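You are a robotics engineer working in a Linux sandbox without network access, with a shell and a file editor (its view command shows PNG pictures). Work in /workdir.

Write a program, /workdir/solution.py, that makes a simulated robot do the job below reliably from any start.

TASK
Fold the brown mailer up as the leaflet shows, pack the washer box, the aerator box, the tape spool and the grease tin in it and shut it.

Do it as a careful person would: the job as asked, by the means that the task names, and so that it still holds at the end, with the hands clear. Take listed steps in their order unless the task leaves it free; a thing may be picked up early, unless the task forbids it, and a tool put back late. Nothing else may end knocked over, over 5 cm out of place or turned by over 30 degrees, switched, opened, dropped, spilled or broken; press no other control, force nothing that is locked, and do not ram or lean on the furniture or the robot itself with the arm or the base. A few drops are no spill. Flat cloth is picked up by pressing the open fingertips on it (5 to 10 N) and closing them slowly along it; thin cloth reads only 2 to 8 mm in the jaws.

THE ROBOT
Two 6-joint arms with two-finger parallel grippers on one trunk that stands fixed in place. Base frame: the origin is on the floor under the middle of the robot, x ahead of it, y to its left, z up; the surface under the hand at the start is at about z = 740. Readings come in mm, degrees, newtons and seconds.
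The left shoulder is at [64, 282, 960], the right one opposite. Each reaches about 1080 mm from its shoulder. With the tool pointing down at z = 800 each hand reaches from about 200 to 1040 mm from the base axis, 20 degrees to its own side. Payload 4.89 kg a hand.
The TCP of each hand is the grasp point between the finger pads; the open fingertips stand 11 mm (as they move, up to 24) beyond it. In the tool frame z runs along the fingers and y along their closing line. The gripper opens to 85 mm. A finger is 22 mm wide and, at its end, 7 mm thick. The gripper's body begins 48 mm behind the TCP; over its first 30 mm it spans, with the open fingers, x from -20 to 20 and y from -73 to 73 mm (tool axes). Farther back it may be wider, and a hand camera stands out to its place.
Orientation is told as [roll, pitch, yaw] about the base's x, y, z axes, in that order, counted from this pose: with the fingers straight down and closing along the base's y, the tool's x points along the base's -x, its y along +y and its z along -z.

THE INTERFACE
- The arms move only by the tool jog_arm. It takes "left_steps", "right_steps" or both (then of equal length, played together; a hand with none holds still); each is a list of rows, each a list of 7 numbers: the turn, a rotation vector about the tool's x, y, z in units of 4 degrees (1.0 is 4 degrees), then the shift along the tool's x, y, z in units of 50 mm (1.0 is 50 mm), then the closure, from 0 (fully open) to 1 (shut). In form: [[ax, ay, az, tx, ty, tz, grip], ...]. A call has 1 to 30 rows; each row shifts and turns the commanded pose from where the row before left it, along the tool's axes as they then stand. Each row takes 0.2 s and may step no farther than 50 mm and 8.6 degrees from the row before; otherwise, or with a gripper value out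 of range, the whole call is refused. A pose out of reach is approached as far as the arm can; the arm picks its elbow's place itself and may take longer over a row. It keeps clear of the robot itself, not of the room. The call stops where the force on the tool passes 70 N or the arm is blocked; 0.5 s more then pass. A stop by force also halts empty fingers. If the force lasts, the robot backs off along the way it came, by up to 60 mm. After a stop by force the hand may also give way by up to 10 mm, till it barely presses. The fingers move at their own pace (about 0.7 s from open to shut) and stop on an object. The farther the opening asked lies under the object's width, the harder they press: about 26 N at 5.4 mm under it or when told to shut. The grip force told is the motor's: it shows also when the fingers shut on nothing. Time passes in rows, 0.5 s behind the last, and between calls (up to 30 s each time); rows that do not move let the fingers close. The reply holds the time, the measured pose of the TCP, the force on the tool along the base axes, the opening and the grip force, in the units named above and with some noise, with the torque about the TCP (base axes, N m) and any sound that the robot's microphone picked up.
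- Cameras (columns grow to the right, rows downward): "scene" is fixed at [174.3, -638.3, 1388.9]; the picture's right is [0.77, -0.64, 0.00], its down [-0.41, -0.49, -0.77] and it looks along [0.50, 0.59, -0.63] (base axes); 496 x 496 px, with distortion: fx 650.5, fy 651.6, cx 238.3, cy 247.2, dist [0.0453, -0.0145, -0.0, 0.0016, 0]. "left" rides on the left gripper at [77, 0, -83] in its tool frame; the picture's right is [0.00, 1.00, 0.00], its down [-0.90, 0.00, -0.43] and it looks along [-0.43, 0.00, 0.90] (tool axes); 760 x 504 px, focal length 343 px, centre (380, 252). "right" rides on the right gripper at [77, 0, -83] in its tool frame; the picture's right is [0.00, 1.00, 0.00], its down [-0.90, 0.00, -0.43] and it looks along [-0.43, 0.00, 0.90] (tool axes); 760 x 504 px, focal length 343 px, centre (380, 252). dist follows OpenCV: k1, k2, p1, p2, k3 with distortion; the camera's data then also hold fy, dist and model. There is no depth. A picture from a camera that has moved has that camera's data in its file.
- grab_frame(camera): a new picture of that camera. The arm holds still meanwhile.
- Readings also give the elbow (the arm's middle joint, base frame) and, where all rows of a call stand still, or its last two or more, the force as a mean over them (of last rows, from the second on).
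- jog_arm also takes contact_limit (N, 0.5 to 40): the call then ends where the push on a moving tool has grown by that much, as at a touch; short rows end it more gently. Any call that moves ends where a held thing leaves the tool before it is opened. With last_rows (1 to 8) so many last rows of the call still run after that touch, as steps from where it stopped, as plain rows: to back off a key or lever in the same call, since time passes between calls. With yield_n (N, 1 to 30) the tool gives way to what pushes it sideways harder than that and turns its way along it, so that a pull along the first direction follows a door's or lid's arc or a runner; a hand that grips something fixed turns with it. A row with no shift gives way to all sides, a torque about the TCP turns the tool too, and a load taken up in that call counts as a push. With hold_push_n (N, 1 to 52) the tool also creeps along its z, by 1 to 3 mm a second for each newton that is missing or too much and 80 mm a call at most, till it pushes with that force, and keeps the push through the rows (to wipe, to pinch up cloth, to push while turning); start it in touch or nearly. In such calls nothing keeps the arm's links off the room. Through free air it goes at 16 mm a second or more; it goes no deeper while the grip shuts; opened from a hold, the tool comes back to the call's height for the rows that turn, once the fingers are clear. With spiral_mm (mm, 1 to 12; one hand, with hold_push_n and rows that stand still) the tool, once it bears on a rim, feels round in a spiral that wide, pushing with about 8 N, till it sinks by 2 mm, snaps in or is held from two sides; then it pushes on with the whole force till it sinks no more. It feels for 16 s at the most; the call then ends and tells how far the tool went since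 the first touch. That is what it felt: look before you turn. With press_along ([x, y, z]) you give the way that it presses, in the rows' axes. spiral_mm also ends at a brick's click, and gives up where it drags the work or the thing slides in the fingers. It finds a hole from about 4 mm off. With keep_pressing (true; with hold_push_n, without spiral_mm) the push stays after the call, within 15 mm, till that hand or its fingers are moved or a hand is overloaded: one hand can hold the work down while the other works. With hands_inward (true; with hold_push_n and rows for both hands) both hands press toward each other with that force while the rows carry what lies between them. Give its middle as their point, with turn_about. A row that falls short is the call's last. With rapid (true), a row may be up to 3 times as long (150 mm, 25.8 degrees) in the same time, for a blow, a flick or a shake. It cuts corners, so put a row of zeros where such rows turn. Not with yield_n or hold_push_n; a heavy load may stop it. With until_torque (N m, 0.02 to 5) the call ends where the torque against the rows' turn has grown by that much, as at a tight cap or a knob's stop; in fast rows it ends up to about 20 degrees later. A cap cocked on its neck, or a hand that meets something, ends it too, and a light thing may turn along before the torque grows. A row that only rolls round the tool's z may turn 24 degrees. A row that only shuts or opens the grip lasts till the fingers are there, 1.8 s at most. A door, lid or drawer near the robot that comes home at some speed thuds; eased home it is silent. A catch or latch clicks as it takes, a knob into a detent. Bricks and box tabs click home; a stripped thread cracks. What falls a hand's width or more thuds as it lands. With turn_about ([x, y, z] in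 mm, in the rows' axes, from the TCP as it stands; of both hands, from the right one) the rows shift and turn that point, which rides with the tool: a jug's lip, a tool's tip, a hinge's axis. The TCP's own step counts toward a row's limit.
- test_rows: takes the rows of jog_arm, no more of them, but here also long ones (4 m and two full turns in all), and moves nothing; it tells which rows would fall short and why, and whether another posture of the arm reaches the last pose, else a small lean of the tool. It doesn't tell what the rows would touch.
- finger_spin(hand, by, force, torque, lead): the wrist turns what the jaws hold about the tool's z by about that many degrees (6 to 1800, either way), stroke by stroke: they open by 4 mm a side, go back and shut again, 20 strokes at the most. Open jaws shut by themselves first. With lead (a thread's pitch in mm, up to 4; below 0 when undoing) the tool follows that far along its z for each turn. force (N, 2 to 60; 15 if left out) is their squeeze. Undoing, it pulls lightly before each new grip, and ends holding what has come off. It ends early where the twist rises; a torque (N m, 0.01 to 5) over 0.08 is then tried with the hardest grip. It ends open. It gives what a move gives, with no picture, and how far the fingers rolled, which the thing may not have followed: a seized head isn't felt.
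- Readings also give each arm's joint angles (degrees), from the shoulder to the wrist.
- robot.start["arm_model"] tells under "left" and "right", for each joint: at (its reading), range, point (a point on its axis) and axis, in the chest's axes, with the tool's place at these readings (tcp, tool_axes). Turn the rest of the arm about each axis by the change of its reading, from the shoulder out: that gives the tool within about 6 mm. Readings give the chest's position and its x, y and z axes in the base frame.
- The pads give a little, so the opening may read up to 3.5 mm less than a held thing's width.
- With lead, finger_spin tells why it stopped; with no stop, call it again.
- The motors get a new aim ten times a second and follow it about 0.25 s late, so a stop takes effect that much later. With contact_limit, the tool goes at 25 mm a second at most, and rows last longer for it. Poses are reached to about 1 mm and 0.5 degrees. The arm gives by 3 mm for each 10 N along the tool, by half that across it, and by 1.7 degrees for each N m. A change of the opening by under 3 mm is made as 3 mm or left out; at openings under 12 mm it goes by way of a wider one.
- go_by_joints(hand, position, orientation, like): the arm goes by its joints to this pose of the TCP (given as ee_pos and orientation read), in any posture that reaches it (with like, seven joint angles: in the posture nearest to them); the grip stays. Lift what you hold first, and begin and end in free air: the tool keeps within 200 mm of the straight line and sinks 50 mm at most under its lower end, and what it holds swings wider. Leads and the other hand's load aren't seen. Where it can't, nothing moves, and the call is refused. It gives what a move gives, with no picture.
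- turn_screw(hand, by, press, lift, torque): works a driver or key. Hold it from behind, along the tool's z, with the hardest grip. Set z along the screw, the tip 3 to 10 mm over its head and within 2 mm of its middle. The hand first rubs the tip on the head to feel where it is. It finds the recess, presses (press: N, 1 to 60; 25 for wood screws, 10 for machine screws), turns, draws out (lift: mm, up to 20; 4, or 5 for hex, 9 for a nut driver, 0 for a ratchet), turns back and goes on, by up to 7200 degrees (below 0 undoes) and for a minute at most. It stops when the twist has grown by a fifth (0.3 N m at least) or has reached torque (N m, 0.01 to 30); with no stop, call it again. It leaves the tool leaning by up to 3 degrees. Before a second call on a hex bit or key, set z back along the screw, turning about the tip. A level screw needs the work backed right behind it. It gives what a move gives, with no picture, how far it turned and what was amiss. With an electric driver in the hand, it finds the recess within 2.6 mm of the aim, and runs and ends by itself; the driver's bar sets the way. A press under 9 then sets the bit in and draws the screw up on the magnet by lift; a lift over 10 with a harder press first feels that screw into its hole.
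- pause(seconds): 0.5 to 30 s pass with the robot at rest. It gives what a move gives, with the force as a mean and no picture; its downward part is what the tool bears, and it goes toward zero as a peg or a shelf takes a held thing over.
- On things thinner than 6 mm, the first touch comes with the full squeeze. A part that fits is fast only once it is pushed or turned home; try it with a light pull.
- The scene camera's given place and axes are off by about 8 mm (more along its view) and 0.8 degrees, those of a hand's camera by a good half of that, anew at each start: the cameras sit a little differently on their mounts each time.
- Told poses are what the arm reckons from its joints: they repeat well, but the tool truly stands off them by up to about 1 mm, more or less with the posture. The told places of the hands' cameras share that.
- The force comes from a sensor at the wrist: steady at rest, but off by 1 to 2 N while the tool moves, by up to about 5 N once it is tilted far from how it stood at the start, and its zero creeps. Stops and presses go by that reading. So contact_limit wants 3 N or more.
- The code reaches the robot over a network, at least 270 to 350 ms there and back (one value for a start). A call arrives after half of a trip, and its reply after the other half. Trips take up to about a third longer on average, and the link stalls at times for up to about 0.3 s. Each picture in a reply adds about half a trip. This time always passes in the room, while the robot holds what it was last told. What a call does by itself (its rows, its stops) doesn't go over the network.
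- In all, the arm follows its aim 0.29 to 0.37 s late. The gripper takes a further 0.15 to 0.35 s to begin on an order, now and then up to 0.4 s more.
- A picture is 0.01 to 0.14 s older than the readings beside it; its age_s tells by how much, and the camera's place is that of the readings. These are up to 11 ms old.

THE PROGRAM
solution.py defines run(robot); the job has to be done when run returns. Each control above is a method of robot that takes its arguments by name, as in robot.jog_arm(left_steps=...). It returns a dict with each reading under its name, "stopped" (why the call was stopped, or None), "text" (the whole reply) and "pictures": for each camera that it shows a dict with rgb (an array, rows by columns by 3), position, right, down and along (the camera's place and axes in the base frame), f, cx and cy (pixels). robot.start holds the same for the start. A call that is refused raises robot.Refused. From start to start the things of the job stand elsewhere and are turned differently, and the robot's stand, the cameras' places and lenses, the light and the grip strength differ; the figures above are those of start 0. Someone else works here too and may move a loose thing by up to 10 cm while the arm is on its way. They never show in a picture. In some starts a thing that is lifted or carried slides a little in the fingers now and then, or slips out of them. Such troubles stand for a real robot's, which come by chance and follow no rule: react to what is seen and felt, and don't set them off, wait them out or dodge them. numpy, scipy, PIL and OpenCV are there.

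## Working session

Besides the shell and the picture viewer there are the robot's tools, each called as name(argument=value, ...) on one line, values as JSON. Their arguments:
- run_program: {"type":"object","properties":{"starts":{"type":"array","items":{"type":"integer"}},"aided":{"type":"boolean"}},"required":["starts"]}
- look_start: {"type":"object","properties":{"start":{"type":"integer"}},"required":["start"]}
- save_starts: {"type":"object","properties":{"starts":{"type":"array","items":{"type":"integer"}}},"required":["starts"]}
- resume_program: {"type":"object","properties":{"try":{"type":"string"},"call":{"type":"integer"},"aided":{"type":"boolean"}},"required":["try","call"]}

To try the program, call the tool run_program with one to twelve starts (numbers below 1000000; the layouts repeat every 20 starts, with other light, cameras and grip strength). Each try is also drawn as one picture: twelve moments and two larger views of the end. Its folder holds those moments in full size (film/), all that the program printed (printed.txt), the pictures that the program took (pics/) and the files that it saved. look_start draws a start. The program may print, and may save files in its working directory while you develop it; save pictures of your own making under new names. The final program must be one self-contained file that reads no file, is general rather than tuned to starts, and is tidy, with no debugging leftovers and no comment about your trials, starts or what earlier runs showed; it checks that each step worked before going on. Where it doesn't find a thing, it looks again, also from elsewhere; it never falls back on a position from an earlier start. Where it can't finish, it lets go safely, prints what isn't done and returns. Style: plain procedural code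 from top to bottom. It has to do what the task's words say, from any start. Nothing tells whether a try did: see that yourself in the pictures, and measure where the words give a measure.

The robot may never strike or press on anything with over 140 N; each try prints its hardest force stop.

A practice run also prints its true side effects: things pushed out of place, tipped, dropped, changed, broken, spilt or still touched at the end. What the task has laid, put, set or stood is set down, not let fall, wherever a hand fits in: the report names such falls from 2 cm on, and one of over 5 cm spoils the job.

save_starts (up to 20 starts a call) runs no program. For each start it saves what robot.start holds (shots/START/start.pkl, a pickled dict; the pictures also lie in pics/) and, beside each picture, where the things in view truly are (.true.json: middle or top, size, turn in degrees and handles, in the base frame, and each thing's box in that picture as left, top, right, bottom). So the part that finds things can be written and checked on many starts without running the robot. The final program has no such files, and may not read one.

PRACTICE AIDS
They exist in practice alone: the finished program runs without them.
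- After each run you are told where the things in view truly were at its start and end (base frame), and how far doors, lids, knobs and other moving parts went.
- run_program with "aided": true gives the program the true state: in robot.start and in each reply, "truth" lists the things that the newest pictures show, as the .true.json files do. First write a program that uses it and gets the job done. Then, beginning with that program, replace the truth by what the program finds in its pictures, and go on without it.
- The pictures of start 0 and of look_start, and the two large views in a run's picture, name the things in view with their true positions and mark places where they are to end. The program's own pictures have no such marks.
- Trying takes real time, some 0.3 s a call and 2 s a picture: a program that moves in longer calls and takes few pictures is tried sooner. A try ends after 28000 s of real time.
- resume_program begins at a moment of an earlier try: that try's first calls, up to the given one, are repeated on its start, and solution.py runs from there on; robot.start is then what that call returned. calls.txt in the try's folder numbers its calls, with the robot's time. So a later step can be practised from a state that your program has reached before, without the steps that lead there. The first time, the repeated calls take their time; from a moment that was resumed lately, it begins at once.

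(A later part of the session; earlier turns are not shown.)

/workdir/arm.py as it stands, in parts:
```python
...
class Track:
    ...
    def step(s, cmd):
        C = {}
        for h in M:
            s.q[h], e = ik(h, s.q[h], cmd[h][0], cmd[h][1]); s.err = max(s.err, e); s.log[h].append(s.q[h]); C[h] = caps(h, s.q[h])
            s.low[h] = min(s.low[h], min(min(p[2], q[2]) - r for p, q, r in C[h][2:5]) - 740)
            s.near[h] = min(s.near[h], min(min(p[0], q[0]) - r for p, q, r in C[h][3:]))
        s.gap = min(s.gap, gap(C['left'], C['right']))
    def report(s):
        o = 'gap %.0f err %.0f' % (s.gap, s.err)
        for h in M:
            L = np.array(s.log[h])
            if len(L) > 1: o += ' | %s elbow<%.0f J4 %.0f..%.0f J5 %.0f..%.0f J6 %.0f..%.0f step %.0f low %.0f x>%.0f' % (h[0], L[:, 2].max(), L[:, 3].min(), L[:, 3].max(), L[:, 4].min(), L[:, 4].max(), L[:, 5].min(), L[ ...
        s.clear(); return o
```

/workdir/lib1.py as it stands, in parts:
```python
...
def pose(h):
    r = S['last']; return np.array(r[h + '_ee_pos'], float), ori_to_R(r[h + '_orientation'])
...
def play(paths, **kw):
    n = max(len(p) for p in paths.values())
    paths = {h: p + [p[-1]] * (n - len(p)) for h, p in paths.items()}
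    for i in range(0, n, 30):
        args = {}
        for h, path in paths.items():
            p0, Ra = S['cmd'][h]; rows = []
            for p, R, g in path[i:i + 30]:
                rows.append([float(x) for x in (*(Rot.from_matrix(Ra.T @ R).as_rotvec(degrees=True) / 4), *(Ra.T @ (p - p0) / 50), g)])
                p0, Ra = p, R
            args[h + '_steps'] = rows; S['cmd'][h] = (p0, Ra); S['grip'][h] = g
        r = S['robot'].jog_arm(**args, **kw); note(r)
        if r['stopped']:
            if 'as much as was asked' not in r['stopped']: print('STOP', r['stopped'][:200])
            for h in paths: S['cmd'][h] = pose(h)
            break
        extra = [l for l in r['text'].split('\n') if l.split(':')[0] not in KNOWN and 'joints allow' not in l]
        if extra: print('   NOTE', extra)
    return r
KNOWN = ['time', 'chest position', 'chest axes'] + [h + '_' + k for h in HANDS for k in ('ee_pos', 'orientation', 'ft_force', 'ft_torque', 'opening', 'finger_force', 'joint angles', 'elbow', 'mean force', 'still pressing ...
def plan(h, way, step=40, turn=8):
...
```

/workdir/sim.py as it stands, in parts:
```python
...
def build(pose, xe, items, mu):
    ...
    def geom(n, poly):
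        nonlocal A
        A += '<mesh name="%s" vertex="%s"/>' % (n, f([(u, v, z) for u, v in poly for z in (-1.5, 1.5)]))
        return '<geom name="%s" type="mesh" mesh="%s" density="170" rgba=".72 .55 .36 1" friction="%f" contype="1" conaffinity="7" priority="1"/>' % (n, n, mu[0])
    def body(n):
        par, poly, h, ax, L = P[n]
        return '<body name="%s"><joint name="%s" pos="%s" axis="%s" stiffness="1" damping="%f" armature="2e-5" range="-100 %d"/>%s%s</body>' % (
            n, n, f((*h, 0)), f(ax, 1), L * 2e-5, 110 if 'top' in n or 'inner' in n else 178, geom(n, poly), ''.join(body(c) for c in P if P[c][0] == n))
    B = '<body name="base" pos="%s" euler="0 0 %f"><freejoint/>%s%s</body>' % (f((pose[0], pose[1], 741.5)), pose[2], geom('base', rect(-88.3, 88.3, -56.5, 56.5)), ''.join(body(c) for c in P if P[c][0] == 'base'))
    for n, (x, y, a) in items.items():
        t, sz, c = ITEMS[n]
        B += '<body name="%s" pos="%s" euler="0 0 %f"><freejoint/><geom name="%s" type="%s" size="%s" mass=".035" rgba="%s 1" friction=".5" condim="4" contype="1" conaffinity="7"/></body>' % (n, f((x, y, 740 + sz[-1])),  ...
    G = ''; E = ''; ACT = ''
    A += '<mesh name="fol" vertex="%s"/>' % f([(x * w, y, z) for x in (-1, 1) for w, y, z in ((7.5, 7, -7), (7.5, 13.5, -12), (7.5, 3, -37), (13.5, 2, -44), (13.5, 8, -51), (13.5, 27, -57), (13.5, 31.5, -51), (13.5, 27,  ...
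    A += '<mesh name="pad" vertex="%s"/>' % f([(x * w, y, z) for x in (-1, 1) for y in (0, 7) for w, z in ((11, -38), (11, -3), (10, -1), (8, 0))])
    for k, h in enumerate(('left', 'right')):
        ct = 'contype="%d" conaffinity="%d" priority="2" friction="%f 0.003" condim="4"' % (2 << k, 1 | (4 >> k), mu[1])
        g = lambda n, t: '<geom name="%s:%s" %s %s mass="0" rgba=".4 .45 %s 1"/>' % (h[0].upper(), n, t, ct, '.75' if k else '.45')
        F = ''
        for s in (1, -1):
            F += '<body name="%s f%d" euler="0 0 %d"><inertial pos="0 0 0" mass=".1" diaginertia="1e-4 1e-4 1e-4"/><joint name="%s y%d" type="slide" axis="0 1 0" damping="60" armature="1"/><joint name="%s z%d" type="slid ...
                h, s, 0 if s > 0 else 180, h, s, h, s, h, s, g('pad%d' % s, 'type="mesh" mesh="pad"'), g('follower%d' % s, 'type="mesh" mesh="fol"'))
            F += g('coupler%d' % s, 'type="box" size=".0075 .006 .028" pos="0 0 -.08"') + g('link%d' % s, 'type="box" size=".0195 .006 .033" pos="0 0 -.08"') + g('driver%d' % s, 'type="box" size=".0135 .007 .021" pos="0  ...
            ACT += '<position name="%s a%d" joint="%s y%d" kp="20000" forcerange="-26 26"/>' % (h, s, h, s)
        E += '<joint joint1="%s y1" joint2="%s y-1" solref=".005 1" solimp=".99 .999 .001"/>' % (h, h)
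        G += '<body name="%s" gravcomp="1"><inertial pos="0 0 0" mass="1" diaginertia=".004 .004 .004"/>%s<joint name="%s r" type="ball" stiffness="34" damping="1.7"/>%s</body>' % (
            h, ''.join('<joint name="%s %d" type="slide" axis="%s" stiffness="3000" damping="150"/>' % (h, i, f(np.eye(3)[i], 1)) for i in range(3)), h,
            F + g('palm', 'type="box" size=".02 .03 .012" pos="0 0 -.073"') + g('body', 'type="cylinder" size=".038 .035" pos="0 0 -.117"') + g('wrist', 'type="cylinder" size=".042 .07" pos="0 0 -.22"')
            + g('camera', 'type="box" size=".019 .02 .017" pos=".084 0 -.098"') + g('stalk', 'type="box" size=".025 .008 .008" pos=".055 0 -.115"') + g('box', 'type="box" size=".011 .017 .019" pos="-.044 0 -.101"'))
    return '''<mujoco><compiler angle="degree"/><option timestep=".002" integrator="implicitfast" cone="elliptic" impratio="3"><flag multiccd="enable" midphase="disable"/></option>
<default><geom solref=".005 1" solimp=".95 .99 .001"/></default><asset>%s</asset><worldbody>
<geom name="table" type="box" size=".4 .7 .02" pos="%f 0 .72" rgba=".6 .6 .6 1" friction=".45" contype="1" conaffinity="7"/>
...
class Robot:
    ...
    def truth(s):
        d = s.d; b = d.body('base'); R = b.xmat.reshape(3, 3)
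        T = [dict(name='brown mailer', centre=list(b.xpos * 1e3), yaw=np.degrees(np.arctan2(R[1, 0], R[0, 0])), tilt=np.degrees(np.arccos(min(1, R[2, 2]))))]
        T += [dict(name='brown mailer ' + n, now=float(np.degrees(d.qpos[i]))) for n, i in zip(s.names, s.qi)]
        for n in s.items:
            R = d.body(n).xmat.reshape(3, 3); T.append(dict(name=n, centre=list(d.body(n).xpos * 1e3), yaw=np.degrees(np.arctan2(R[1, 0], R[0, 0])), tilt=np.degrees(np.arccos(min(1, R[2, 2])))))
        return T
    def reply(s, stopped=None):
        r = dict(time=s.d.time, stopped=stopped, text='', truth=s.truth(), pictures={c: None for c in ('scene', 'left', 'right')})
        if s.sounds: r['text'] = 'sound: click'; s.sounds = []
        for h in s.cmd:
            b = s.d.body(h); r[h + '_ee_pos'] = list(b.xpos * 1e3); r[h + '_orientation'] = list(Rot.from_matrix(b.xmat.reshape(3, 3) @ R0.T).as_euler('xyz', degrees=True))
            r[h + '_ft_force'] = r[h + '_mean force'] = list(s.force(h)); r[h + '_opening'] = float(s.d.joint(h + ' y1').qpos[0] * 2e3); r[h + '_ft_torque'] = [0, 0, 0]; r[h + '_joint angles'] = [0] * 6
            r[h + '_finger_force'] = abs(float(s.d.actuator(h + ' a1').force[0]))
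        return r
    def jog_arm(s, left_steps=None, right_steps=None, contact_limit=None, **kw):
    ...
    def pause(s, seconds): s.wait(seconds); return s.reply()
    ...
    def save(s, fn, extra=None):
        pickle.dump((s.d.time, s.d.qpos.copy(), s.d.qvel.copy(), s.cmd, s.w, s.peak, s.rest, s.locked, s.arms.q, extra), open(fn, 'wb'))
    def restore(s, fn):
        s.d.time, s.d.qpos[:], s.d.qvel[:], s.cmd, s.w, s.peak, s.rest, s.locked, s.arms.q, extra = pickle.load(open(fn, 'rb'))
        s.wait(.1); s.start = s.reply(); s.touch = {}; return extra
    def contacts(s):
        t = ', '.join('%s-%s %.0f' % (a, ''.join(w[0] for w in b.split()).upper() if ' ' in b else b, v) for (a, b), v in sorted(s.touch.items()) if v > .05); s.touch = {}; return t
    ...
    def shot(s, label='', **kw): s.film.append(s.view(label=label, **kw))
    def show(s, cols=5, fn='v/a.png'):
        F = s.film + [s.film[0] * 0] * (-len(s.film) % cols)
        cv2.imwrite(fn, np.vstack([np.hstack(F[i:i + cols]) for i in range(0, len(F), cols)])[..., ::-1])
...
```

View /workdir/v/a.png

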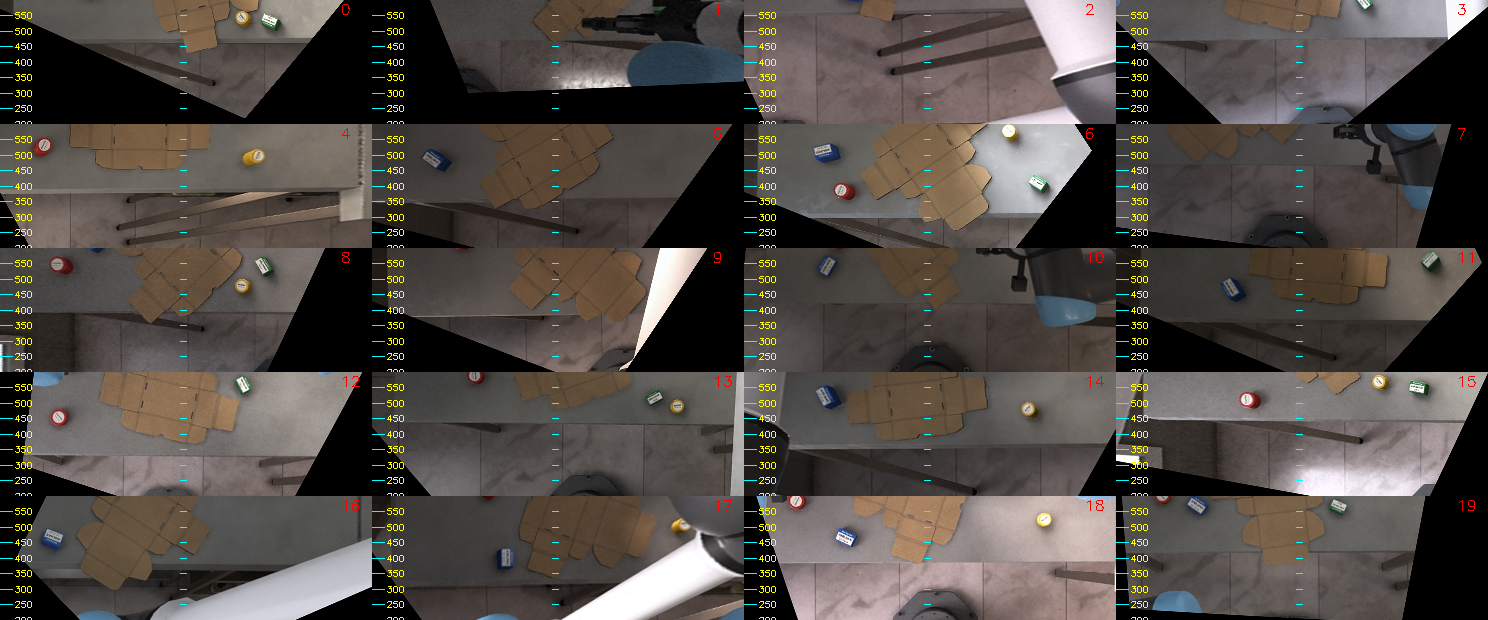

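```bash
mkdir -p /workdir/src && cd /workdir && cat > src/a_motion.py <<'EOF'
import cv2
import numpy as np
from scipy.spatial.transform import Rotation

TABLE = 740.0
HAND = {1: 'right', -1: 'left'}
UP = np.array([0.0, 0.0, 1.0])
FRONT = np.array([0.0, -1.0, 0.0])
OUT = np.array([1.0, 0.0, 0.0])

# The robot, its latest reply, the commanded poses and the work frame.
S = {}


class Trouble(Exception):
    """A step that could not be done."""


# ---------------------------------------------------------------- geometry

def sind(a):
    return np.sin(np.radians(a))


def cosd(a):
    return np.cos(np.radians(a))


def unit(v):
    return np.asarray(v, float) / np.linalg.norm(v)


def turn(axis, degrees):
    return Rotation.from_rotvec(unit(axis) * np.radians(degrees)).as_matrix()


def wrap(angle, period=360.0):
    return (angle + period / 2) % period - period / 2


def tool(lean=0.0, toward=0.0, camera=FRONT):
    """Tool axes with the wrist leaning toward a compass angle (0 is +u, 90 is +v)."""
    z = -np.array([sind(lean) * cosd(toward), sind(lean) * sind(toward), cosd(lean)])
    x = unit(camera - z * (z @ camera))
    return np.column_stack([x, np.cross(z, x), z])


def finger_length(width):
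    """How far the fingertips stand beyond the TCP."""
    return float(np.interp(width, [0, 21, 43, 64, 75, 85], [23.7, 23.9, 21.9, 17.9, 14.6, 10.7]))


def set_frame(x, y, yaw):
    """Lay the work frame (u to the right, v toward the lid, z up) on the table."""
    S['origin'] = np.array([x, y, TABLE])
    S['axes'] = turn(UP, yaw)


def frame_axes(side):
    """Work frame axes; for side -1 they are mirrored, so one path serves both sides."""
    return S['axes'] * [side, 1, 1]


# ------------------------------------------------------------------ motion

def measured(hand):
    reply = S['reply']
    axes = Rotation.from_euler('xyz', reply[hand + '_orientation'], degrees=True).as_matrix() * [-1, 1, -1]
    return np.array(reply[hand + '_ee_pos'], float), axes


def tip_of(hand, side=1):
    """Measured place of the point between the fingertips, in the work frame."""
    place, axes = measured(hand)
    tip = place + axes[:, 2] * finger_length(S['reply'][hand + '_opening'])
    return frame_axes(side).T @ (tip - S['origin'])


def aimed(hand, side=1):
    """The commanded pose as a waypoint: (tip, tool axes, opening) in the work frame."""
    place, axes, width = S['aim'][hand]
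    frame = frame_axes(side)
    return frame.T @ (place + axes[:, 2] * finger_length(width) - S['origin']), frame.T @ axes * [1, side, 1], width


def shifted(way, by):
    return (np.asarray(way[0], float) + by, way[1], way[2])


def poses_along(hand, side, ways, step):
    """One TCP pose a row through the waypoints; a fourth item sets a waypoint's own step."""
    frame = frame_axes(side)
    tip, axes, width = aimed(hand, side)
    poses = []
    for way in ways:
        to_tip, to_axes, to_width = np.asarray(way[0], float), way[1], way[2]
        swing = Rotation.from_matrix(axes.T @ to_axes).as_rotvec()
        angle = np.degrees(np.linalg.norm(swing))
        length = np.linalg.norm(to_tip - tip)
        reach = length + 0.45 * angle + abs(finger_length(to_width) - finger_length(width))
        count = int(np.ceil(max(1, length / (way[3] if len(way) > 3 else step), reach / 49, angle / 8.4) - 1e-6))
        for part in np.arange(1, count + 1) / count:
            now = frame @ axes @ Rotation.from_rotvec(swing * part).as_matrix() * [1, side, 1]
            opening = width + (to_width - width) * part
            point = S['origin'] + frame @ (tip + (to_tip - tip) * part)
            poses.append((point - now[:, 2] * finger_length(opening), now, opening))
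        tip, axes, width = to_tip, to_axes, to_width
    return poses


def move(side=1, work=(), hold=(), step=45, rest=0, **options):
    """Run the hand of that side through work and the other one through hold, then rest so many rows."""
    paths = {HAND[side * sign]: poses_along(HAND[side * sign], side, ways, step)
             for sign, ways in ((1, work), (-1, hold)) if len(ways)}
    count = max(map(len, paths.values())) + rest
    for first in range(0, count, 30):
        steps = {}
        for hand, path in paths.items():
            rows = []
            for index in range(first, min(first + 30, count)):
                place, axes, _ = S['aim'][hand]
                to_place, to_axes, width = S['aim'][hand] = path[min(index, len(path) - 1)]
                swing = Rotation.from_matrix(axes.T @ to_axes).as_rotvec(degrees=True) / 4
                rows.append([*map(float, swing), *map(float, axes.T @ (to_place - place) / 50), float(np.clip(1 - width / 85, 0, 1))])
            steps[hand + '_steps'] = rows
        S['reply'] = S['robot'].jog_arm(**steps, **options)
        if S['reply']['stopped']:
            for hand in paths:
                S['aim'][hand] = (*measured(hand), S['aim'][hand][2])
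            return False
    return True


def wait(seconds):
    S['reply'] = S['robot'].pause(seconds=seconds)


def begin(robot):
    S.update(robot=robot, reply=robot.start)
    S['aim'] = {hand: (*measured(hand), min(85.0, robot.start[hand + '_opening'])) for hand in HAND.values()}
    set_frame(0, 0, -90)
EOF
cat > src/c_fold.py <<'EOF'

# ----------------------------------------------------------------- folding

def about_u(hinge_v, angle, radius, u):
    """Point at that angle from +v (toward up) around a crease that runs along u."""
    return np.array([u, hinge_v + radius * cosd(angle), 1.5 + radius * sind(angle)])


def pressing(u, v, axes):
    """Waypoints that set the shut fingers on the floor of the mailer with about 20 N."""
    corner = 8 * abs(axes[2, 0]) + 7 * abs(axes[2, 1])
    return [((u, v, 20 + corner), axes, 0), ((u, v, corner - 3), axes, 0, 8)]


def lower_pad(point, axes, width, depth=0.0):
    """Waypoint that puts the inner face of the lower pad on a point, depth from its tip."""
    across = axes[:, 1] * np.sign(axes[2, 1])
    return (point + axes[:, 2] * depth + across * width / 2, axes, width)


def raise_back_wall():
    upright, low, level = tool(20, 180), tool(60, 0, UP), tool(70, 0, UP)
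    stand = tool(60, 200, UP)
    move(work=[((170, 252, 120), low, 0), ((170, 252, 13), low, 0)],
         hold=[((-60, -105, 90), upright, 0), ((-60, -105, 10), upright, 0), ((-60, -105, -11), upright, 0, 6)]); mark('tilted')
    move(work=[((48, 252, 13), low, 0, 25), ((48, 252, 26), level, 0)]); mark('under')
    move(hold=[((-60, -105, 15), upright, 0, 8), ((-78, -8, 50), stand, 0), *pressing(-78, -8, stand)]); mark('held')
    arc = [(about_u(56.5, a, 197, 48) - 9 * UP, level, 0) for a in np.linspace(12, 141, 19)]
    move(work=arc, rest=2); mark('over')
    wait(HOLD); mark('waited')
    move(work=[*arc[:6:-2], shifted(arc[7], 130 * OUT)]); mark('free')


def raise_front_wall():
    stand, axes, width = tool(25, 180), tool(38, -90, OUT), 60

    def at(angle):
        swing = turn(-OUT, angle)
        if angle < 52:
            return lower_pad([45, -56.5, 1.5] + swing @ [0, -63, -1.5], axes, width, 18)
        return lower_pad([45, -56.5, 1.5] + swing @ [0, -45, -1.5 - np.interp(angle, [90, 140], [0, 0])], axes, width)

    start = shifted(at(0), [0, -26, -10])
    move(work=[((230, 60, 150), tool(30, 0, UP), 0), shifted(start, [110, 0, 110]), shifted(start, 70 * UP), start],
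         hold=[shifted(aimed('left'), 25 * UP), *pressing(-50, 18, stand)]); mark('ready')
    move(work=[shifted(at(0), -10 * UP)], step=15); mark('under')
    move(work=[at(a) for a in np.linspace(0, 137, 21)], rest=2); mark('over')
    wait(HOLD); mark('waited')
    move(work=[at(a) for a in (120, 100, 80, 60)] + [shifted(at(60), [60, -20, 70])]); mark('free')
EOF
cat > src/z_dev.py <<'EOF'

HOLD = 8
TR = {}
def note():
    for t in S['reply'].get('truth', []): TR[t['name']] = t
    return [t['name'] for t in S['reply'].get('truth', [])]
def true_frame():
    note(); m = TR['brown mailer']; set_frame(m['centre'][0], m['centre'][1], m['yaw'])
def mark(tag, **kw):
    seen = note(); r = S['reply']; m = TR['brown mailer']
    s = '%5.1f %-8s' % (r['time'], tag)
    for h in ('left', 'right'):
        F = S['axes'].T @ np.array(r[h + '_ft_force']); e = np.linalg.norm(measured(h)[0] - S['aim'][h][0])
        if np.linalg.norm(F) > 2 or e > 3: s += ' %sF[%.0f %.0f %.0f]e%.0f' % (h[0], *F, e)
    s += ' ' + ' '.join(''.join(w[0] for w in n.split()[2:]).upper() + '=%d' % round(TR[n]['now']) for n in sorted(seen) if abs(TR[n].get('now', 0)) >= 2)
    p = S['axes'].T @ (np.array(m['centre']) - S['origin'])
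    s += ' | %.0f %.0f y%.1f t%.0f' % (p[0], p[1], wrap(m['yaw'] - np.degrees(np.arctan2(S['axes'][1, 0], S['axes'][0, 0]))), m['tilt'])
    if r.get('stopped'): s += ' STOP ' + r['stopped'][:150]
    for l in r['text'].split('\n'):
        if l and l.split(':')[0] not in KNOWN and 'joints allow' not in l: s += ' NOTE ' + l[:150]
    print(s)
    if hasattr(S['robot'], 'shot'):
        print('        ', S['robot'].contacts())
        if ARMS: print('        ', S['robot'].arms.report())
        S['robot'].shot(tag, **{**VIEW, **kw})
KNOWN = ['time', 'chest position', 'chest axes'] + [h + '_' + k for h in HAND.values() for k in ('ee_pos', 'orientation', 'ft_force', 'ft_torque', 'opening', 'finger_force', 'joint angles', 'elbow', 'mean force', 'still pressing with')]
VIEW = {}; ARMS = False
EOF
cat > loc.py <<'EOF'
import sys, glob, sim, numpy as np
def load(parts='acz'):
    G = {}
    for f in sorted(glob.glob('/workdir/src/*.py')):
        if f.split('/')[-1][0] in parts: exec(compile(open(f).read(), f, 'exec'), G)
    return G
def start(xe=365, state=None, **kw):
    G = load(); r = sim.Robot(pose=(xe + 40, 0, -90), xe=xe, **kw)
    if state: r.restore('v/%s.pkl' % state)
    G['begin'](r)
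    if state:
        for h in r.cmd: G['S']['aim'][h] = tuple(r.cmd[h])
    G['true_frame'](); return G, r
EOF
cat > t1.py <<'EOF'
import loc
G, r = loc.start(305); G['ARMS'] = True; G['VIEW'].update(az=-50, dist=800)
G['raise_back_wall'](); r.save('v/bw.pkl'); G['raise_front_wall'](); r.save('v/fw.pkl'); r.show(4)
EOF
python3 t1.py
```

```text
  4.2 tilted   FW=-3 | -0 -2 y0.0 t13
         L:pad1-FW 1
         gap 314 err 0 | l elbow<153 J4 109..186 J5 73..88 J6 -0..33 step 12 low 170 x>77 | r elbow<117 J4 99..137 J5 32..86 J6 9..66 step 7 low 105 x>391
  6.5 under    FW=-2 | -9 -8 y2.9 t14
         L:pad1-FW 2, R:coupler-1-RLW 2
         gap 332 err 0 | l elbow<153 J4 186..186 J5 73..73 J6 33..33 step 0 low 170 x>77 | r elbow<117 J4 142..162 J5 20..31 J6 71..92 step 5 low 76 x>410
 11.8 held     lF[-0 0 18]e7 rF[0 0 -3]e0 BW=7 L=6 | -9 -6 y3.5 t0
         L:pad-1-base 6, L:pad1-base 6, L:pad1-FW 1, R:pad-1-TF 1
         gap 327 err 0 | l elbow<163 J4 179..259 J5 34..73 J6 33..122 step 12 low 28 x>77 | r elbow<114 J4 160..160 J5 20..20 J6 86..86 step 0 low 76 x>410
 16.9 over     lF[1 0 18]e6 BW=48 LLW=-10 L=25 | -13 -24 y-13.3 t0
         L:camera-LLW 15, L:pad-1-base 27, L:pad1-base 28, R:follower-1-TF 8, R:follower1-RLW 2, R:pad-1-lid 7, R:pad-1-TF 7, R:pad1-lid 4, R:pad1-TF 4
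         gap 259 err 0 | l elbow<157 J4 259..259 J5 34..34 J6 122..122 step 0 low 28 x>88 | r elbow<169 J4 148..185 J5 20..20 J6 79..86 step 14 low 83 x>64
 25.3 waited   lF[1 0 18]e7 BW=50 LLW=-10 L=25 | -11 -21 y-11.1 t0
         L:pad-1-base 19, L:pad1-base 19
         gap 1000000000 err 0
 28.6 free     lF[1 0 18]e7 BW=50 LLW=-10 L=25 | -10 -20 y-10.2 t0
         L:pad-1-base 18, L:pad1-base 18, R:follower1-TF 1, R:pad1-TF 1
         gap 259 err 0 | l elbow<157 J4 259..259 J5 34..34 J6 122..122 step 0 low 28 x>88 | r elbow<169 J4 100..185 J5 20..27 J6 45..85 step 21 low 166 x>64
 36.6 ready    lF[-1 0 12]e5 BW=50 FW=-30 LLW=-10 L=25 | -10 -20 y-9.7 t0
         L:pad-1-base 5, L:pad1-base 14, R:pad1-FW 7, R:pad1-RFE 2
         gap 159 err 37 | l elbow<160 J4 170..255 J5 34..67 J6 23..122 step 12 low 53 x>88 | r elbow<180 J4 108..219 J5 34..125 J6 53..332 step 74 low 116 x>-56
 37.9 under    lF[-1 1 12]e5 rF[0 -3 2]e2 BW=50 FW=-43 LLW=-10 L=25 | -10 -16 y-7.7 t0
         L:pad1-base 18, R:pad1-FW 5
         gap 139 err 0 | l elbow<141 J4 175..175 J5 67..67 J6 23..23 step 0 low 176 x>187 | r elbow<143 J4 198..199 J5 123..124 J6 327..329 step 2 low 110 x>-13
 43.4 over     lF[-0 0 12]e5 BW=50 FW=-18 LLW=-10 L=25 | -10 -15 y-7.0 t0
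         L:pad1-base 16, R:pad1-FW 4
         gap 86 err 0 | l elbow<141 J4 175..175 J5 67..67 J6 23..23 step 0 low 176 x>187 | r elbow<143 J4 188..197 J5 119..123 J6 315..327 step 2 low 120 x>-4
 51.8 waited   lF[-0 0 12]e5 BW=50 FW=-19 LLW=-10 L=25 | -11 -15 y-6.6 t0
         L:pad1-base 12
         gap 1000000000 err 0
 53.7 free     lF[-0 0 12]e5 BW=50 FW=-18 LLW=-10 L=25 | -11 -15 y-6.6 t0
         L:pad1-base 12
         gap 94 err 0 | l elbow<141 J4 175..175 J5 67..67 J6 23..23 step 0 low 176 x>187 | r elbow<150 J4 176..191 J5 120..122 J6 317..323 step 8 low 162 x>-8
```

View /workdir/v/a.png

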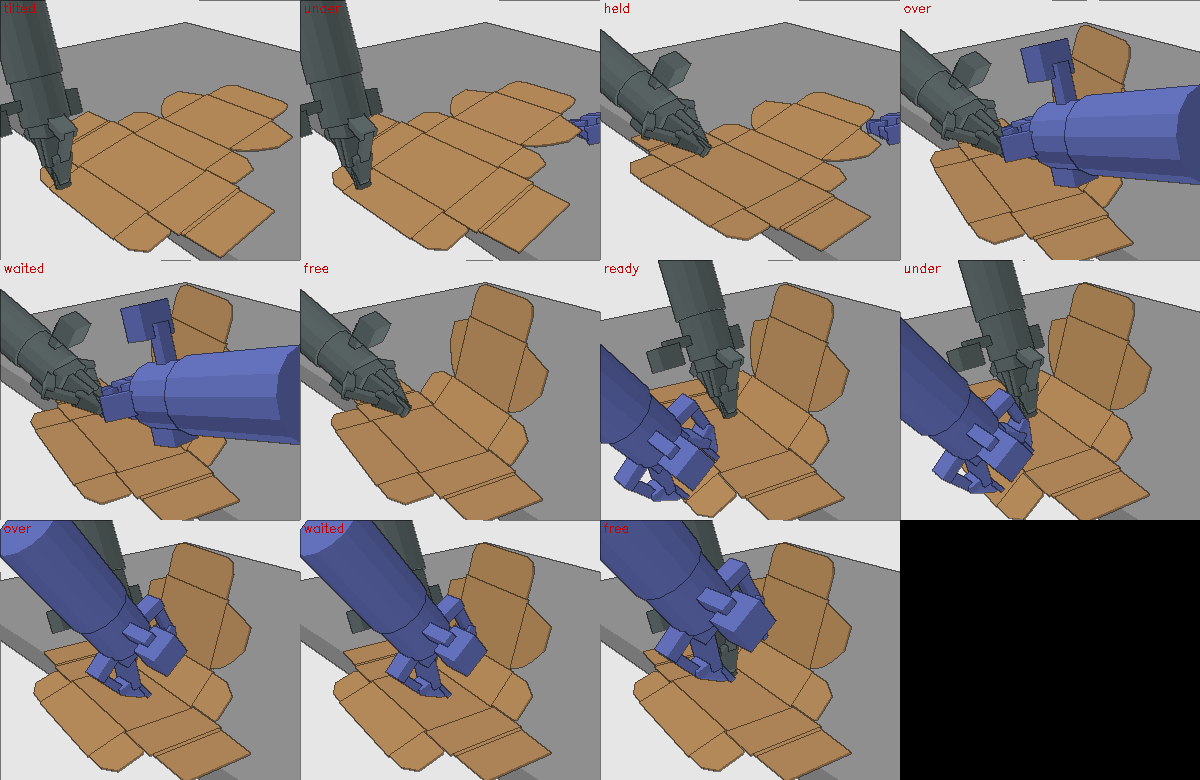

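```bash
cd /workdir && cat > src/c_fold.py <<'EOF'

# ----------------------------------------------------------------- folding

CLEAR = ((200, -10, 150), tool(10), 0)


def about_u(hinge_v, angle, radius, u):
    """Point at that angle from +v (toward up) around a crease that runs along u."""
    return np.array([u, hinge_v + radius * cosd(angle), 1.5 + radius * sind(angle)])


def pressing(u, v, axes):
    """Waypoints that set the shut fingers on the flat card with about 20 N."""
    corner = 8 * abs(axes[2, 0]) + 7 * abs(axes[2, 1])
    return [((u, v, 16 + corner), axes, 0), ((u, v, corner - 3.5), axes, 0, 8)]


def lower_pad(point, axes, width, depth=0.0):
    """Waypoint that puts the inner face of the lower pad on a point, depth from its tip."""
    across = axes[:, 1] * np.sign(axes[2, 1])
    return (point + axes[:, 2] * depth + across * width / 2, axes, width)


def raise_back_wall():
    upright, low, stand = tool(20, 180), tool(60, 35, UP), tool(45, 180)
    move(work=[((130, 300, 120), low, 0), ((130, 300, 12), low, 0)],
         hold=[((-60, -105, 90), upright, 0), ((-60, -105, 10), upright, 0), ((-60, -105, -10), upright, 0, 6)]); mark('tilted')
    move(work=[((45, 255, 12), low, 0, 25), ((45, 255, 20), low, 0)]); mark('under')
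    move(hold=[((-60, -105, 15), upright, 0, 8), ((-120, 5, 45), stand, 0), *pressing(-120, 5, stand)]); mark('held')
    arc = [(about_u(56.5, a, np.interp(a, [0, 90], [201, 200]), 45) - np.interp(a, [10, 90], [12, 0]) * UP, low, 0) for a in np.linspace(12, 143, 19)]
    move(work=arc[:6]); mark('mid')
    move(work=arc[6:], rest=2); mark('over')
    wait(HOLD); mark('waited')
    move(work=[*arc[:6:-2], shifted(arc[7], 130 * OUT)]); mark('free')


def raise_front_wall():
    stand, axes, width = tool(25, 180), tool(38, -90, OUT), 60

    def at(angle):
        swing = turn(-OUT, angle)
        if angle < 52:
            return lower_pad([45, -56.5, 1.5] + swing @ [0, -63, -1.5], axes, width, 18)
        return lower_pad([45, -56.5, 1.5] + swing @ [0, -45, -1.5], axes, width)

    start = shifted(at(0), [0, -26, -10])
    move(work=[((200, 60, 180), tool(10), 0), shifted(start, [80, 10, 120]), shifted(start, 70 * UP), start],
         hold=[shifted(aimed('left'), 25 * UP), *pressing(-50, 18, stand)]); mark('ready')
    move(work=[shifted(at(0), -10 * UP)], step=15); mark('under')
    move(work=[at(a) for a in np.linspace(0, 137, 21)], rest=2); mark('over')
    wait(HOLD); mark('waited')
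    move(work=[at(a) for a in (120, 100, 80, 60)] + [shifted(at(60), [60, -20, 70])]); mark('free')


def hold_floor(side):
    """The other hand presses on the floor, clear of this side's wall and ears."""
    stand = turn(OUT, 8) @ tool(15, 180, -OUT)
    tip = aimed(HAND[-side], side)[0]
    return [((tip[0], tip[1], max(tip[2], 90)), aimed(HAND[-side], side)[1], 0), ((-65, -12, 90), stand, 0), *pressing(-45, 0, stand)]


def fold_ear(side, end):
    """end is -1 for the front ear, 1 for the back ear."""
    axes = tool(30 if end < 0 else 48, 10 * end)

    def at(angle):
        along = np.array([cosd(angle), -end * sind(angle), 0])
        behind = np.array([sind(angle), end * cosd(angle), 0])
        corner = 11 * abs(behind @ axes[:, 0]) + 7 * abs(behind @ axes[:, 1])
        return ([85, 56.5 * end, 20] + 40 * along + (1.5 + corner) * behind, axes, 0)

    start = shifted(at(0), [0, 25 * end, 0])
    if end < 0:
        move(side, work=[shifted(start, [30, 0, 90]), start])
    else:
        move(side, work=[shifted(start, [70, -60, 60]), shifted(start, [70, 0, 10]), start])
    mark('ready')
    move(side, work=[at(a) for a in np.linspace(0, 90, 8)]); mark('half')
    move(side, work=[at(a) for a in np.linspace(100, 160, 6)], rest=2); mark('over')
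    wait(HOLD / 2)
    move(side, work=[at(a) for a in (135, 110, 85, 65)] + [shifted(at(65), [40, -10 * end, 70])]); mark('free')
EOF
cat > t1.py <<'EOF'
import loc
G, r = loc.start(305); G['ARMS'] = True; G['VIEW'].update(az=-50, dist=800)
G['raise_back_wall'](); r.save('v/bw.pkl'); G['raise_front_wall'](); r.save('v/fw.pkl'); r.show(4)
EOF
python3 t1.py
```

```text
  4.2 tilted   FW=-3 | -0 -1 y0.0 t12
         L:pad1-FW 1
         gap 307 err 0 | l elbow<153 J4 109..186 J5 73..88 J6 -0..33 step 12 low 171 x>77 | r elbow<98 J4 73..102 J5 47..87 J6 8..33 step 5 low 104 x>406
  6.1 under    FW=-3 | 0 -1 y-0.0 t12
         L:pad1-FW 1
         gap 331 err 0 | l elbow<153 J4 186..186 J5 73..73 J6 33..33 step 0 low 171 x>77 | r elbow<84 J4 86..93 J5 42..45 J6 35..40 step 3 low 104 x>581
  9.2 held     lF[-1 0 11]e4 rF[1 0 -2]e0 BW=7 LBE=3 LOW=3 L=6 TF=2 | -0 -1 y-0.1 t3
         L:pad1-FW 1, L:pad1-LOW 11, R:link-1-TF 2, R:link1-TF 1
         gap 323 err 0 | l elbow<156 J4 166..184 J5 45..73 J6 -6..33 step 14 low 148 x>77 | r elbow<84 J4 93..93 J5 42..42 J6 40..40 step 0 low 112 x>581
 11.3 mid      lF[-0 -0 11]e4 rF[1 1 -3]e0 BW=43 LOW=3 L=10 TF=2 | -1 -1 y0.1 t3
         L:pad1-LOW 11, R:follower-1-TF 5, R:link1-TF 2
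         gap 339 err 0 | l elbow<155 J4 180..180 J5 45..45 J6 -6..-6 step 0 low 148 x>164 | r elbow<94 J4 86..92 J5 41..42 J6 40..41 step 3 low 123 x>516
 15.2 over     lF[-0 -0 11]e4 BW=139 LBE=-4 L=9 | -1 -4 y-1.2 t0
         L:follower-1-LBE 2, L:pad1-LOW 7, R:follower-1-TF 2, R:pad-1-TF 1
         gap 260 err 0 | l elbow<155 J4 180..180 J5 45..45 J6 -6..-6 step 0 low 148 x>164 | r elbow<141 J4 85..110 J5 39..41 J6 41..46 step 5 low 213 x>218
 23.6 waited   lF[-0 -0 11]e4 BW=139 LBE=-3 L=8 | -0 -5 y-1.7 t0
         L:follower-1-LBE 1, L:pad1-LOW 6, R:pad-1-TF 1
         gap 1000000000 err 0
 26.9 free     lF[-0 0 11]e4 BW=81 | -0 -5 y-1.8 t0
         L:follower-1-LBE 1, L:pad1-LOW 6, R:pad-1-TF 1
         gap 260 err 0 | l elbow<155 J4 180..180 J5 45..45 J6 -6..-6 step 0 low 148 x>164 | r elbow<141 J4 75..110 J5 39..51 J6 28..46 step 5 low 213 x>218
 33.2 ready    lF[-0 0 13]e5 BW=78 | -1 -5 y-1.7 t0
         L:box-LLW 0, L:pad1-base 17, L:pad1-LOW 4
         gap 159 err 0 | l elbow<155 J4 171..176 J5 45..67 J6 -6..23 step 12 low 173 x>164 | r elbow<155 J4 79..196 J5 54..125 J6 -38..27 step 8 low 116 x>-29
 34.5 under    lF[-0 -0 13]e5 BW=78 | -1 -4 y-1.7 t0
         L:box-LLW 0, L:pad1-base 10
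         gap 139 err 0 | l elbow<141 J4 175..175 J5 67..67 J6 23..23 step 0 low 175 x>187 | r elbow<143 J4 198..199 J5 123..124 J6 -33..-31 step 2 low 110 x>-13
 40.0 over     lF[-1 1 11]e4 rF[0 -2 0]e1 BW=77 FW=123 | 1 8 y5.6 t0
         L:box-LLW 0, L:pad1-base 27, R:pad1-FW 5
         gap 86 err 0 | l elbow<141 J4 175..175 J5 67..67 J6 23..23 step 0 low 175 x>187 | r elbow<143 J4 188..197 J5 119..123 J6 -45..-33 step 2 low 120 x>-4
 48.4 waited   lF[-1 1 13]e5 rF[0 -2 -1]e1 BW=77 FW=100 | -1 19 y12.6 t0
         L:box-LLW 1, L:pad1-base 16, R:pad1-FW 5
         gap 1000000000 err 0
 50.3 free     lF[-1 0 13]e5 BW=77 FW=69 | -1 20 y13.2 t0
         L:box-LLW 1, L:pad1-base 15, R:pad1-FW 2
         gap 94 err 0 | l elbow<141 J4 175..175 J5 67..67 J6 23..23 step 0 low 175 x>187 | r elbow<150 J4 176..191 J5 120..122 J6 -43..-37 step 8 low 162 x>-8
```

View /workdir/v/a.png

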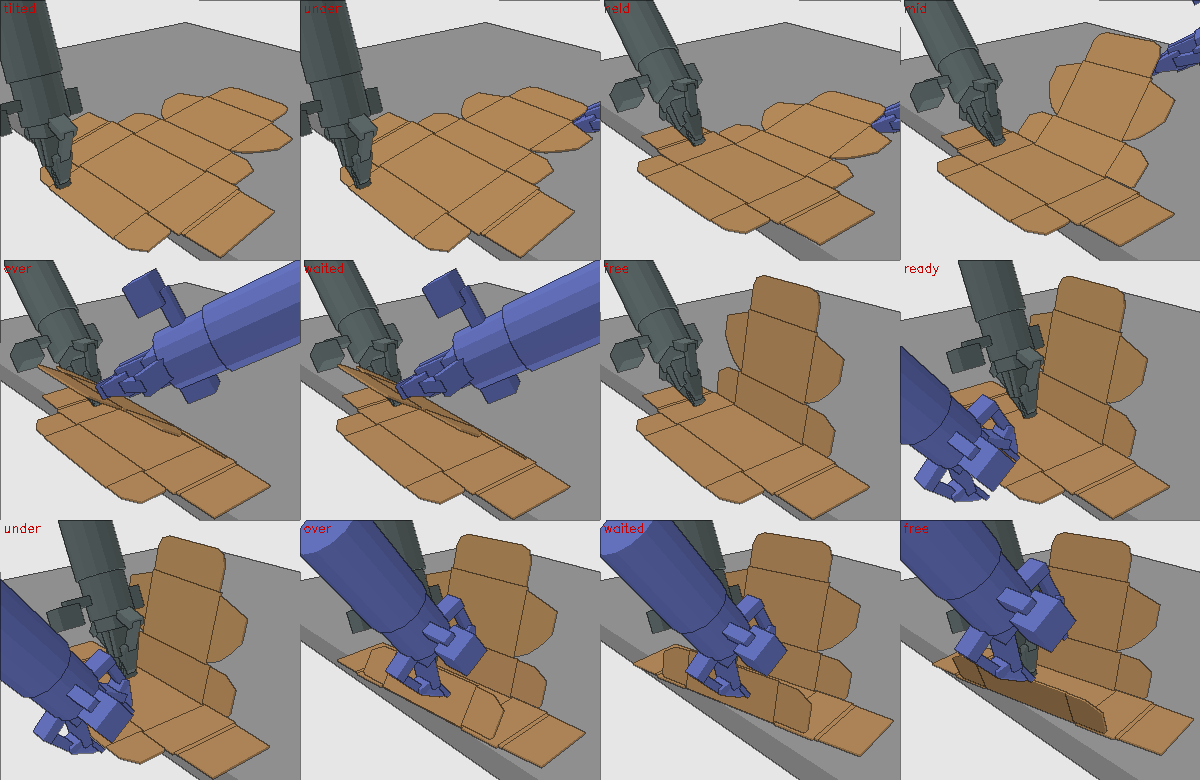

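```bash
cd /workdir && sed -i 's/impratio="3"/impratio="30"/' sim.py && sed -i 's/corner - 3.5), axes, 0, 8/corner - 5.5), axes, 0, 8/' src/c_fold.py && cat > t2.py <<'EOF'
import loc
G, r = loc.start(305, 'fw'); G['ARMS'] = False; G['VIEW'].update(az=-35, el=35, dist=650)
G['move'](1, hold=G['hold_floor'](1)); G['mark']('hold')
G['fold_ear'](1, -1); G['fold_ear'](1, 1); r.save('v/e2.pkl'); r.show(5)
EOF
python3 t1.py | grep -v '^  *gap' | tail -12; python3 t2.py
```

```text
 26.9 free     lF[-1 0 15]e6 BW=78 | -4 -21 y-8.1 t0
         L:follower-1-LBE 1, L:pad1-LOW 15, R:pad-1-lid 2, R:pad-1-TF 1
 33.2 ready    lF[-3 -0 18]e7 BW=75 FW=-27 | -4 -20 y-6.9 t0
         L:box-LLW 1, L:pad1-base 18, L:pad1-LOW 6, R:pad1-FW 5
 34.5 under    lF[-4 2 19]e7 rF[1 -1 3]e2 BW=75 FW=-40 | -4 -17 y-5.1 t0
         L:box-LLW 0, L:pad1-base 27, R:pad1-FW 5
 40.0 over     lF[-3 -0 19]e7 BW=74 FW=-17 | -3 -16 y-3.6 t0
         L:box-LLW 0, L:pad1-base 22, R:pad1-FW 5
 48.4 waited   lF[-3 -1 19]e7 BW=73 FW=-17 | -3 -15 y-2.6 t0
         L:box-LLW 1, L:pad1-base 18
 50.3 free     lF[-3 -1 19]e7 BW=73 FW=-17 | -4 -15 y-2.4 t0
         L:box-LLW 1, L:pad1-base 16
 55.3 hold     lF[1 -0 22]e7 BW=78 FW=-17 | 0 1 y0.0 t0
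         L:box-LLW 0, L:pad-1-base 33, L:pad1-base 13
 59.6 ready    lF[1 0 21]e7 BW=78 FW=-17 | 1 2 y1.0 t0
         L:pad-1-base 41, L:pad1-base 18
 62.1 half     lF[1 0 22]e7 BW=78 FW=-17 | 1 2 y1.5 t0
         L:pad-1-base 36, L:pad1-base 12
 64.6 over     lF[1 -0 22]e7 BW=78 FW=-17 | 1 3 y1.9 t0
         L:pad-1-base 38, L:pad1-base 19
 70.7 free     lF[0 -0 22]e7 BW=78 FW=-17 | 1 3 y2.8 t0
         L:pad-1-base 34, L:pad1-base 12
 73.0 ready    lF[0 -0 21]e7 BW=78 FW=-17 | 1 4 y3.1 t0
         L:pad-1-base 40, L:pad1-base 11
 75.5 half     lF[2 -1 21]e7 rF[1 -0 -2]e1 BW=83 FW=-17 RBE=90 | 2 1 y1.2 t0
         L:driver1-LLW 1, L:pad-1-base 43, L:pad1-base 13, R:follower1-RBE 1, R:pad1-RBE 3
 78.0 over     lF[0 2 21]e7 BW=78 FW=-17 RBE=137 | 1 8 y6.3 t0
         L:pad-1-base 37, L:pad1-base 14, R:box-RLW 4, R:pad1-RBE 2
 84.1 free     lF[1 0 21]e7 BW=79 FW=-17 RBE=80 | 2 8 y7.3 t0
         L:pad-1-base 35, L:pad1-base 12, R:box-RLW 0, R:pad1-RBE 1
```

View /workdir/v/a.png

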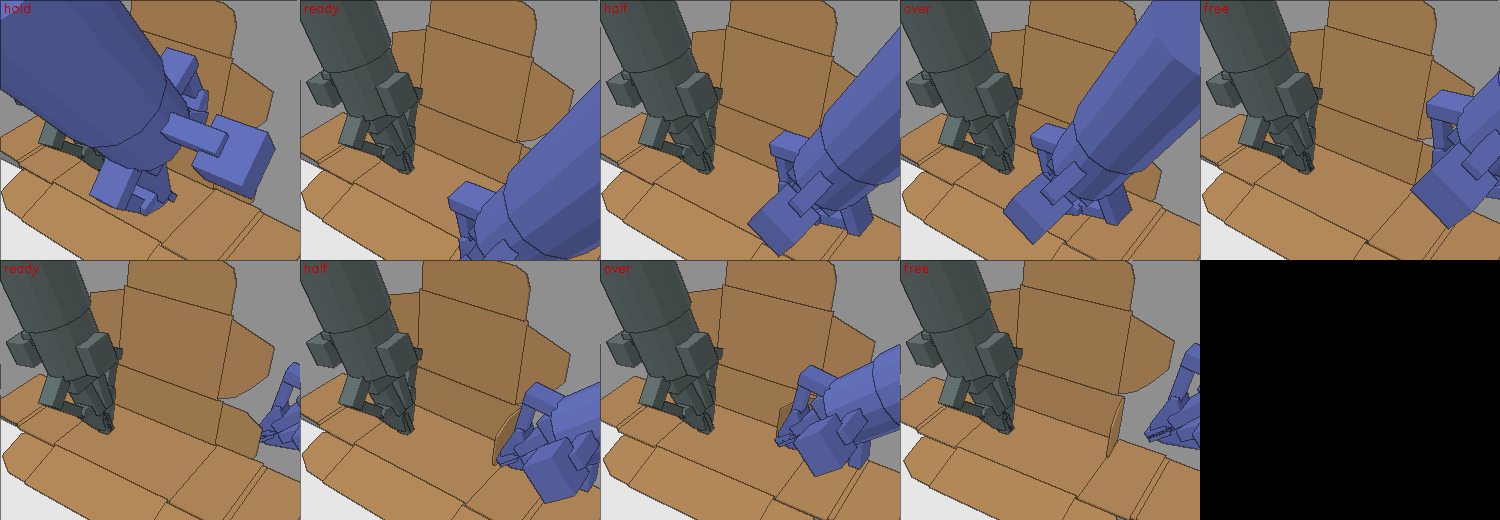

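```bash
cd /workdir && python3 - <<'EOF'
s=open('sim.py').read()
s=s.replace("""        nonlocal A
""","""        nonlocal A
        if len(poly) == 4:
            q = np.array(poly); lo, hi = q.min(0), q.max(0)
            if 'inner' in n: lo[1], hi[1] = -53, 53
            return '<geom name="%s" type="box" pos="%s" size="%s" density="170" rgba=".72 .55 .36 1" friction="%f" contype="1" conaffinity="7" priority="1"/>' % (n, f([*(lo + hi) / 2, 0]), f([*(hi - lo) / 2, 1.5]), mu[0])
""")
s=s.replace('''euler="0 0 %f"><freejoint/>%s%s</body>' % (f((pose[0]''','''euler="0 0 %f"><joint type="free" armature=".002"/>%s%s</body>' % (f((pose[0]''')
s=s.replace('''g('pad%d' % s, 'type="mesh" mesh="pad"')''','''g('pad%d' % s, 'type="box" size=".011 .0035 .019" pos="0 .0035 -.019"')''')
s=s.replace('impratio="30"','impratio="10" noslip_iterations="2"').replace('solref=".005 1" solimp=".95 .99 .001"/></default>','solref=".008 1" solimp=".99 .999 .001"/></default>')
s=s.replace('armature="2e-5"','armature="1e-4"').replace('L * 2e-5','L * 4e-5')
open('sim.py','w').write(s)
EOF
time python3 t1.py | grep -v '^  *gap' ; python3 t2.py
```

```text
  4.2 tilted   FW=-3 | 0 -1 y0.0 t13
         L:pad1-FW 1
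  6.1 under    FW=-3 | 0 -1 y0.0 t13
         L:pad1-FW 1
  9.2 held     lF[-2 1 16]e6 rF[1 1 -2]e0 BW=7 LBE=4 LOW=5 L=6 | 0 -2 y-0.3 t5
         L:pad1-FW 1, L:pad1-LOW 9, R:link-1-TF 2
 11.3 mid      lF[-2 0 16]e6 rF[1 1 -3]e0 BW=40 LOW=3 L=14 TF=2 | 0 -2 y-0.3 t3
         L:pad1-LOW 9, R:follower-1-TF 3, R:link-1-TF 1, R:link1-TF 3
 15.2 over     lF[-1 0 16]e6 BW=137 L=12 | 1 -2 y-0.3 t0
         L:follower-1-LBE 0, L:pad1-LOW 9, R:follower-1-TF 1, R:pad-1-TF 1
 23.6 waited   lF[-1 -0 16]e6 BW=138 L=11 | 1 -2 y-0.3 t0
         L:follower-1-LBE 1, L:pad1-LOW 9, R:pad-1-TF 1
 26.9 free     lF[-0 -0 16]e6 BW=81 L=3 | 1 -2 y-0.3 t0
         L:follower-1-LBE 0, L:pad1-LOW 9, R:pad-1-TF 1
 33.2 ready    lF[-2 -0 19]e7 BW=78 L=2 | 1 -2 y-0.4 t0
         L:box-LLW 0, L:pad1-base 11, L:pad1-LOW 6
 34.5 under    lF[-2 -0 19]e7 BW=78 L=2 | 1 -2 y-0.4 t0
         L:box-LLW 0, L:pad1-base 11
 40.0 over     lF[-1 1 19]e7 rF[0 -3 -1]e1 BW=78 FW=137 L=2 | 2 -1 y-0.3 t0
         L:box-LLW 0, L:pad1-base 11, R:pad1-FW 4
 48.4 waited   lF[-0 1 19]e7 rF[0 -2 -1]e1 BW=78 FW=137 L=2 | 2 -1 y-0.3 t0
         L:box-LLW 0, L:pad1-base 11, R:pad1-FW 3
 50.3 free     lF[-0 0 19]e7 BW=78 FW=82 L=2 | 2 -1 y-0.3 t0
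         L:pad1-base 11, R:pad1-FW 2
 55.3 hold     lF[0 -1 25]e8 BW=81 FW=82 L=3 | -0 0 y-0.0 t0
         L:box-LLW 0, L:pad-1-base 26, L:pad1-base 7
 59.4 ready    lF[0 -1 25]e8 BW=81 FW=82 L=3 | -0 0 y-0.0 t0
         L:pad-1-base 25, L:pad1-base 2
 61.9 half     lF[0 -0 25]e8 rF[1 -1 -2]e1 BW=81 FW=87 L=3 RFE=87 | -0 0 y-0.0 t0
         L:coupler-1-FW 1, L:pad-1-base 25, L:pad1-base 2, R:follower1-RFE 1, R:pad1-RFE 2
 64.4 over     lF[0 -0 25]e8 rF[1 1 -2]e1 BW=81 FW=77 L=3 RFE=154 | -0 0 y-0.0 t0
         L:coupler-1-FW 0, L:pad-1-base 25, L:pad1-base 2, R:pad1-RFE 2
 70.5 free     lF[-0 -0 25]e8 BW=81 FW=82 L=3 RFE=89 | -0 0 y-0.0 t0
         L:pad-1-base 25, L:pad1-base 2, R:pad1-RFE 1
 72.8 ready    lF[-0 -0 25]e8 BW=81 FW=82 L=3 RFE=89 | -0 0 y-0.0 t0
         L:pad-1-base 25, L:pad1-base 2
 75.3 half     lF[-0 -0 25]e8 rF[2 1 -2]e1 BW=91 FW=82 L=3 RBE=86 RFE=89 | -0 0 y-0.0 t0
         L:driver1-LLW 1, L:pad-1-base 25, L:pad1-base 2, R:pad1-RBE 2
 77.8 over     lF[-3 2 25]e8 rF[5 -1 -3]e2 BW=80 FW=82 L=3 RBE=148 RFE=89 | -2 3 y1.1 t0
         L:driver1-LLW 0, L:pad-1-base 25, L:pad1-base 3, R:body-RLW 3, R:box-RLW 5, R:pad1-RBE 2
 83.9 free     lF[-2 2 25]e8 BW=81 FW=82 L=3 RBE=85 RFE=89 | -2 2 y1.1 t0
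         L:pad-1-base 25, L:pad1-base 2, R:body-RLW 3, R:box-RLW 4, R:pad1-RBE 1
real	0m17.470s
user	0m17.558s
sys	0m0.093s
```

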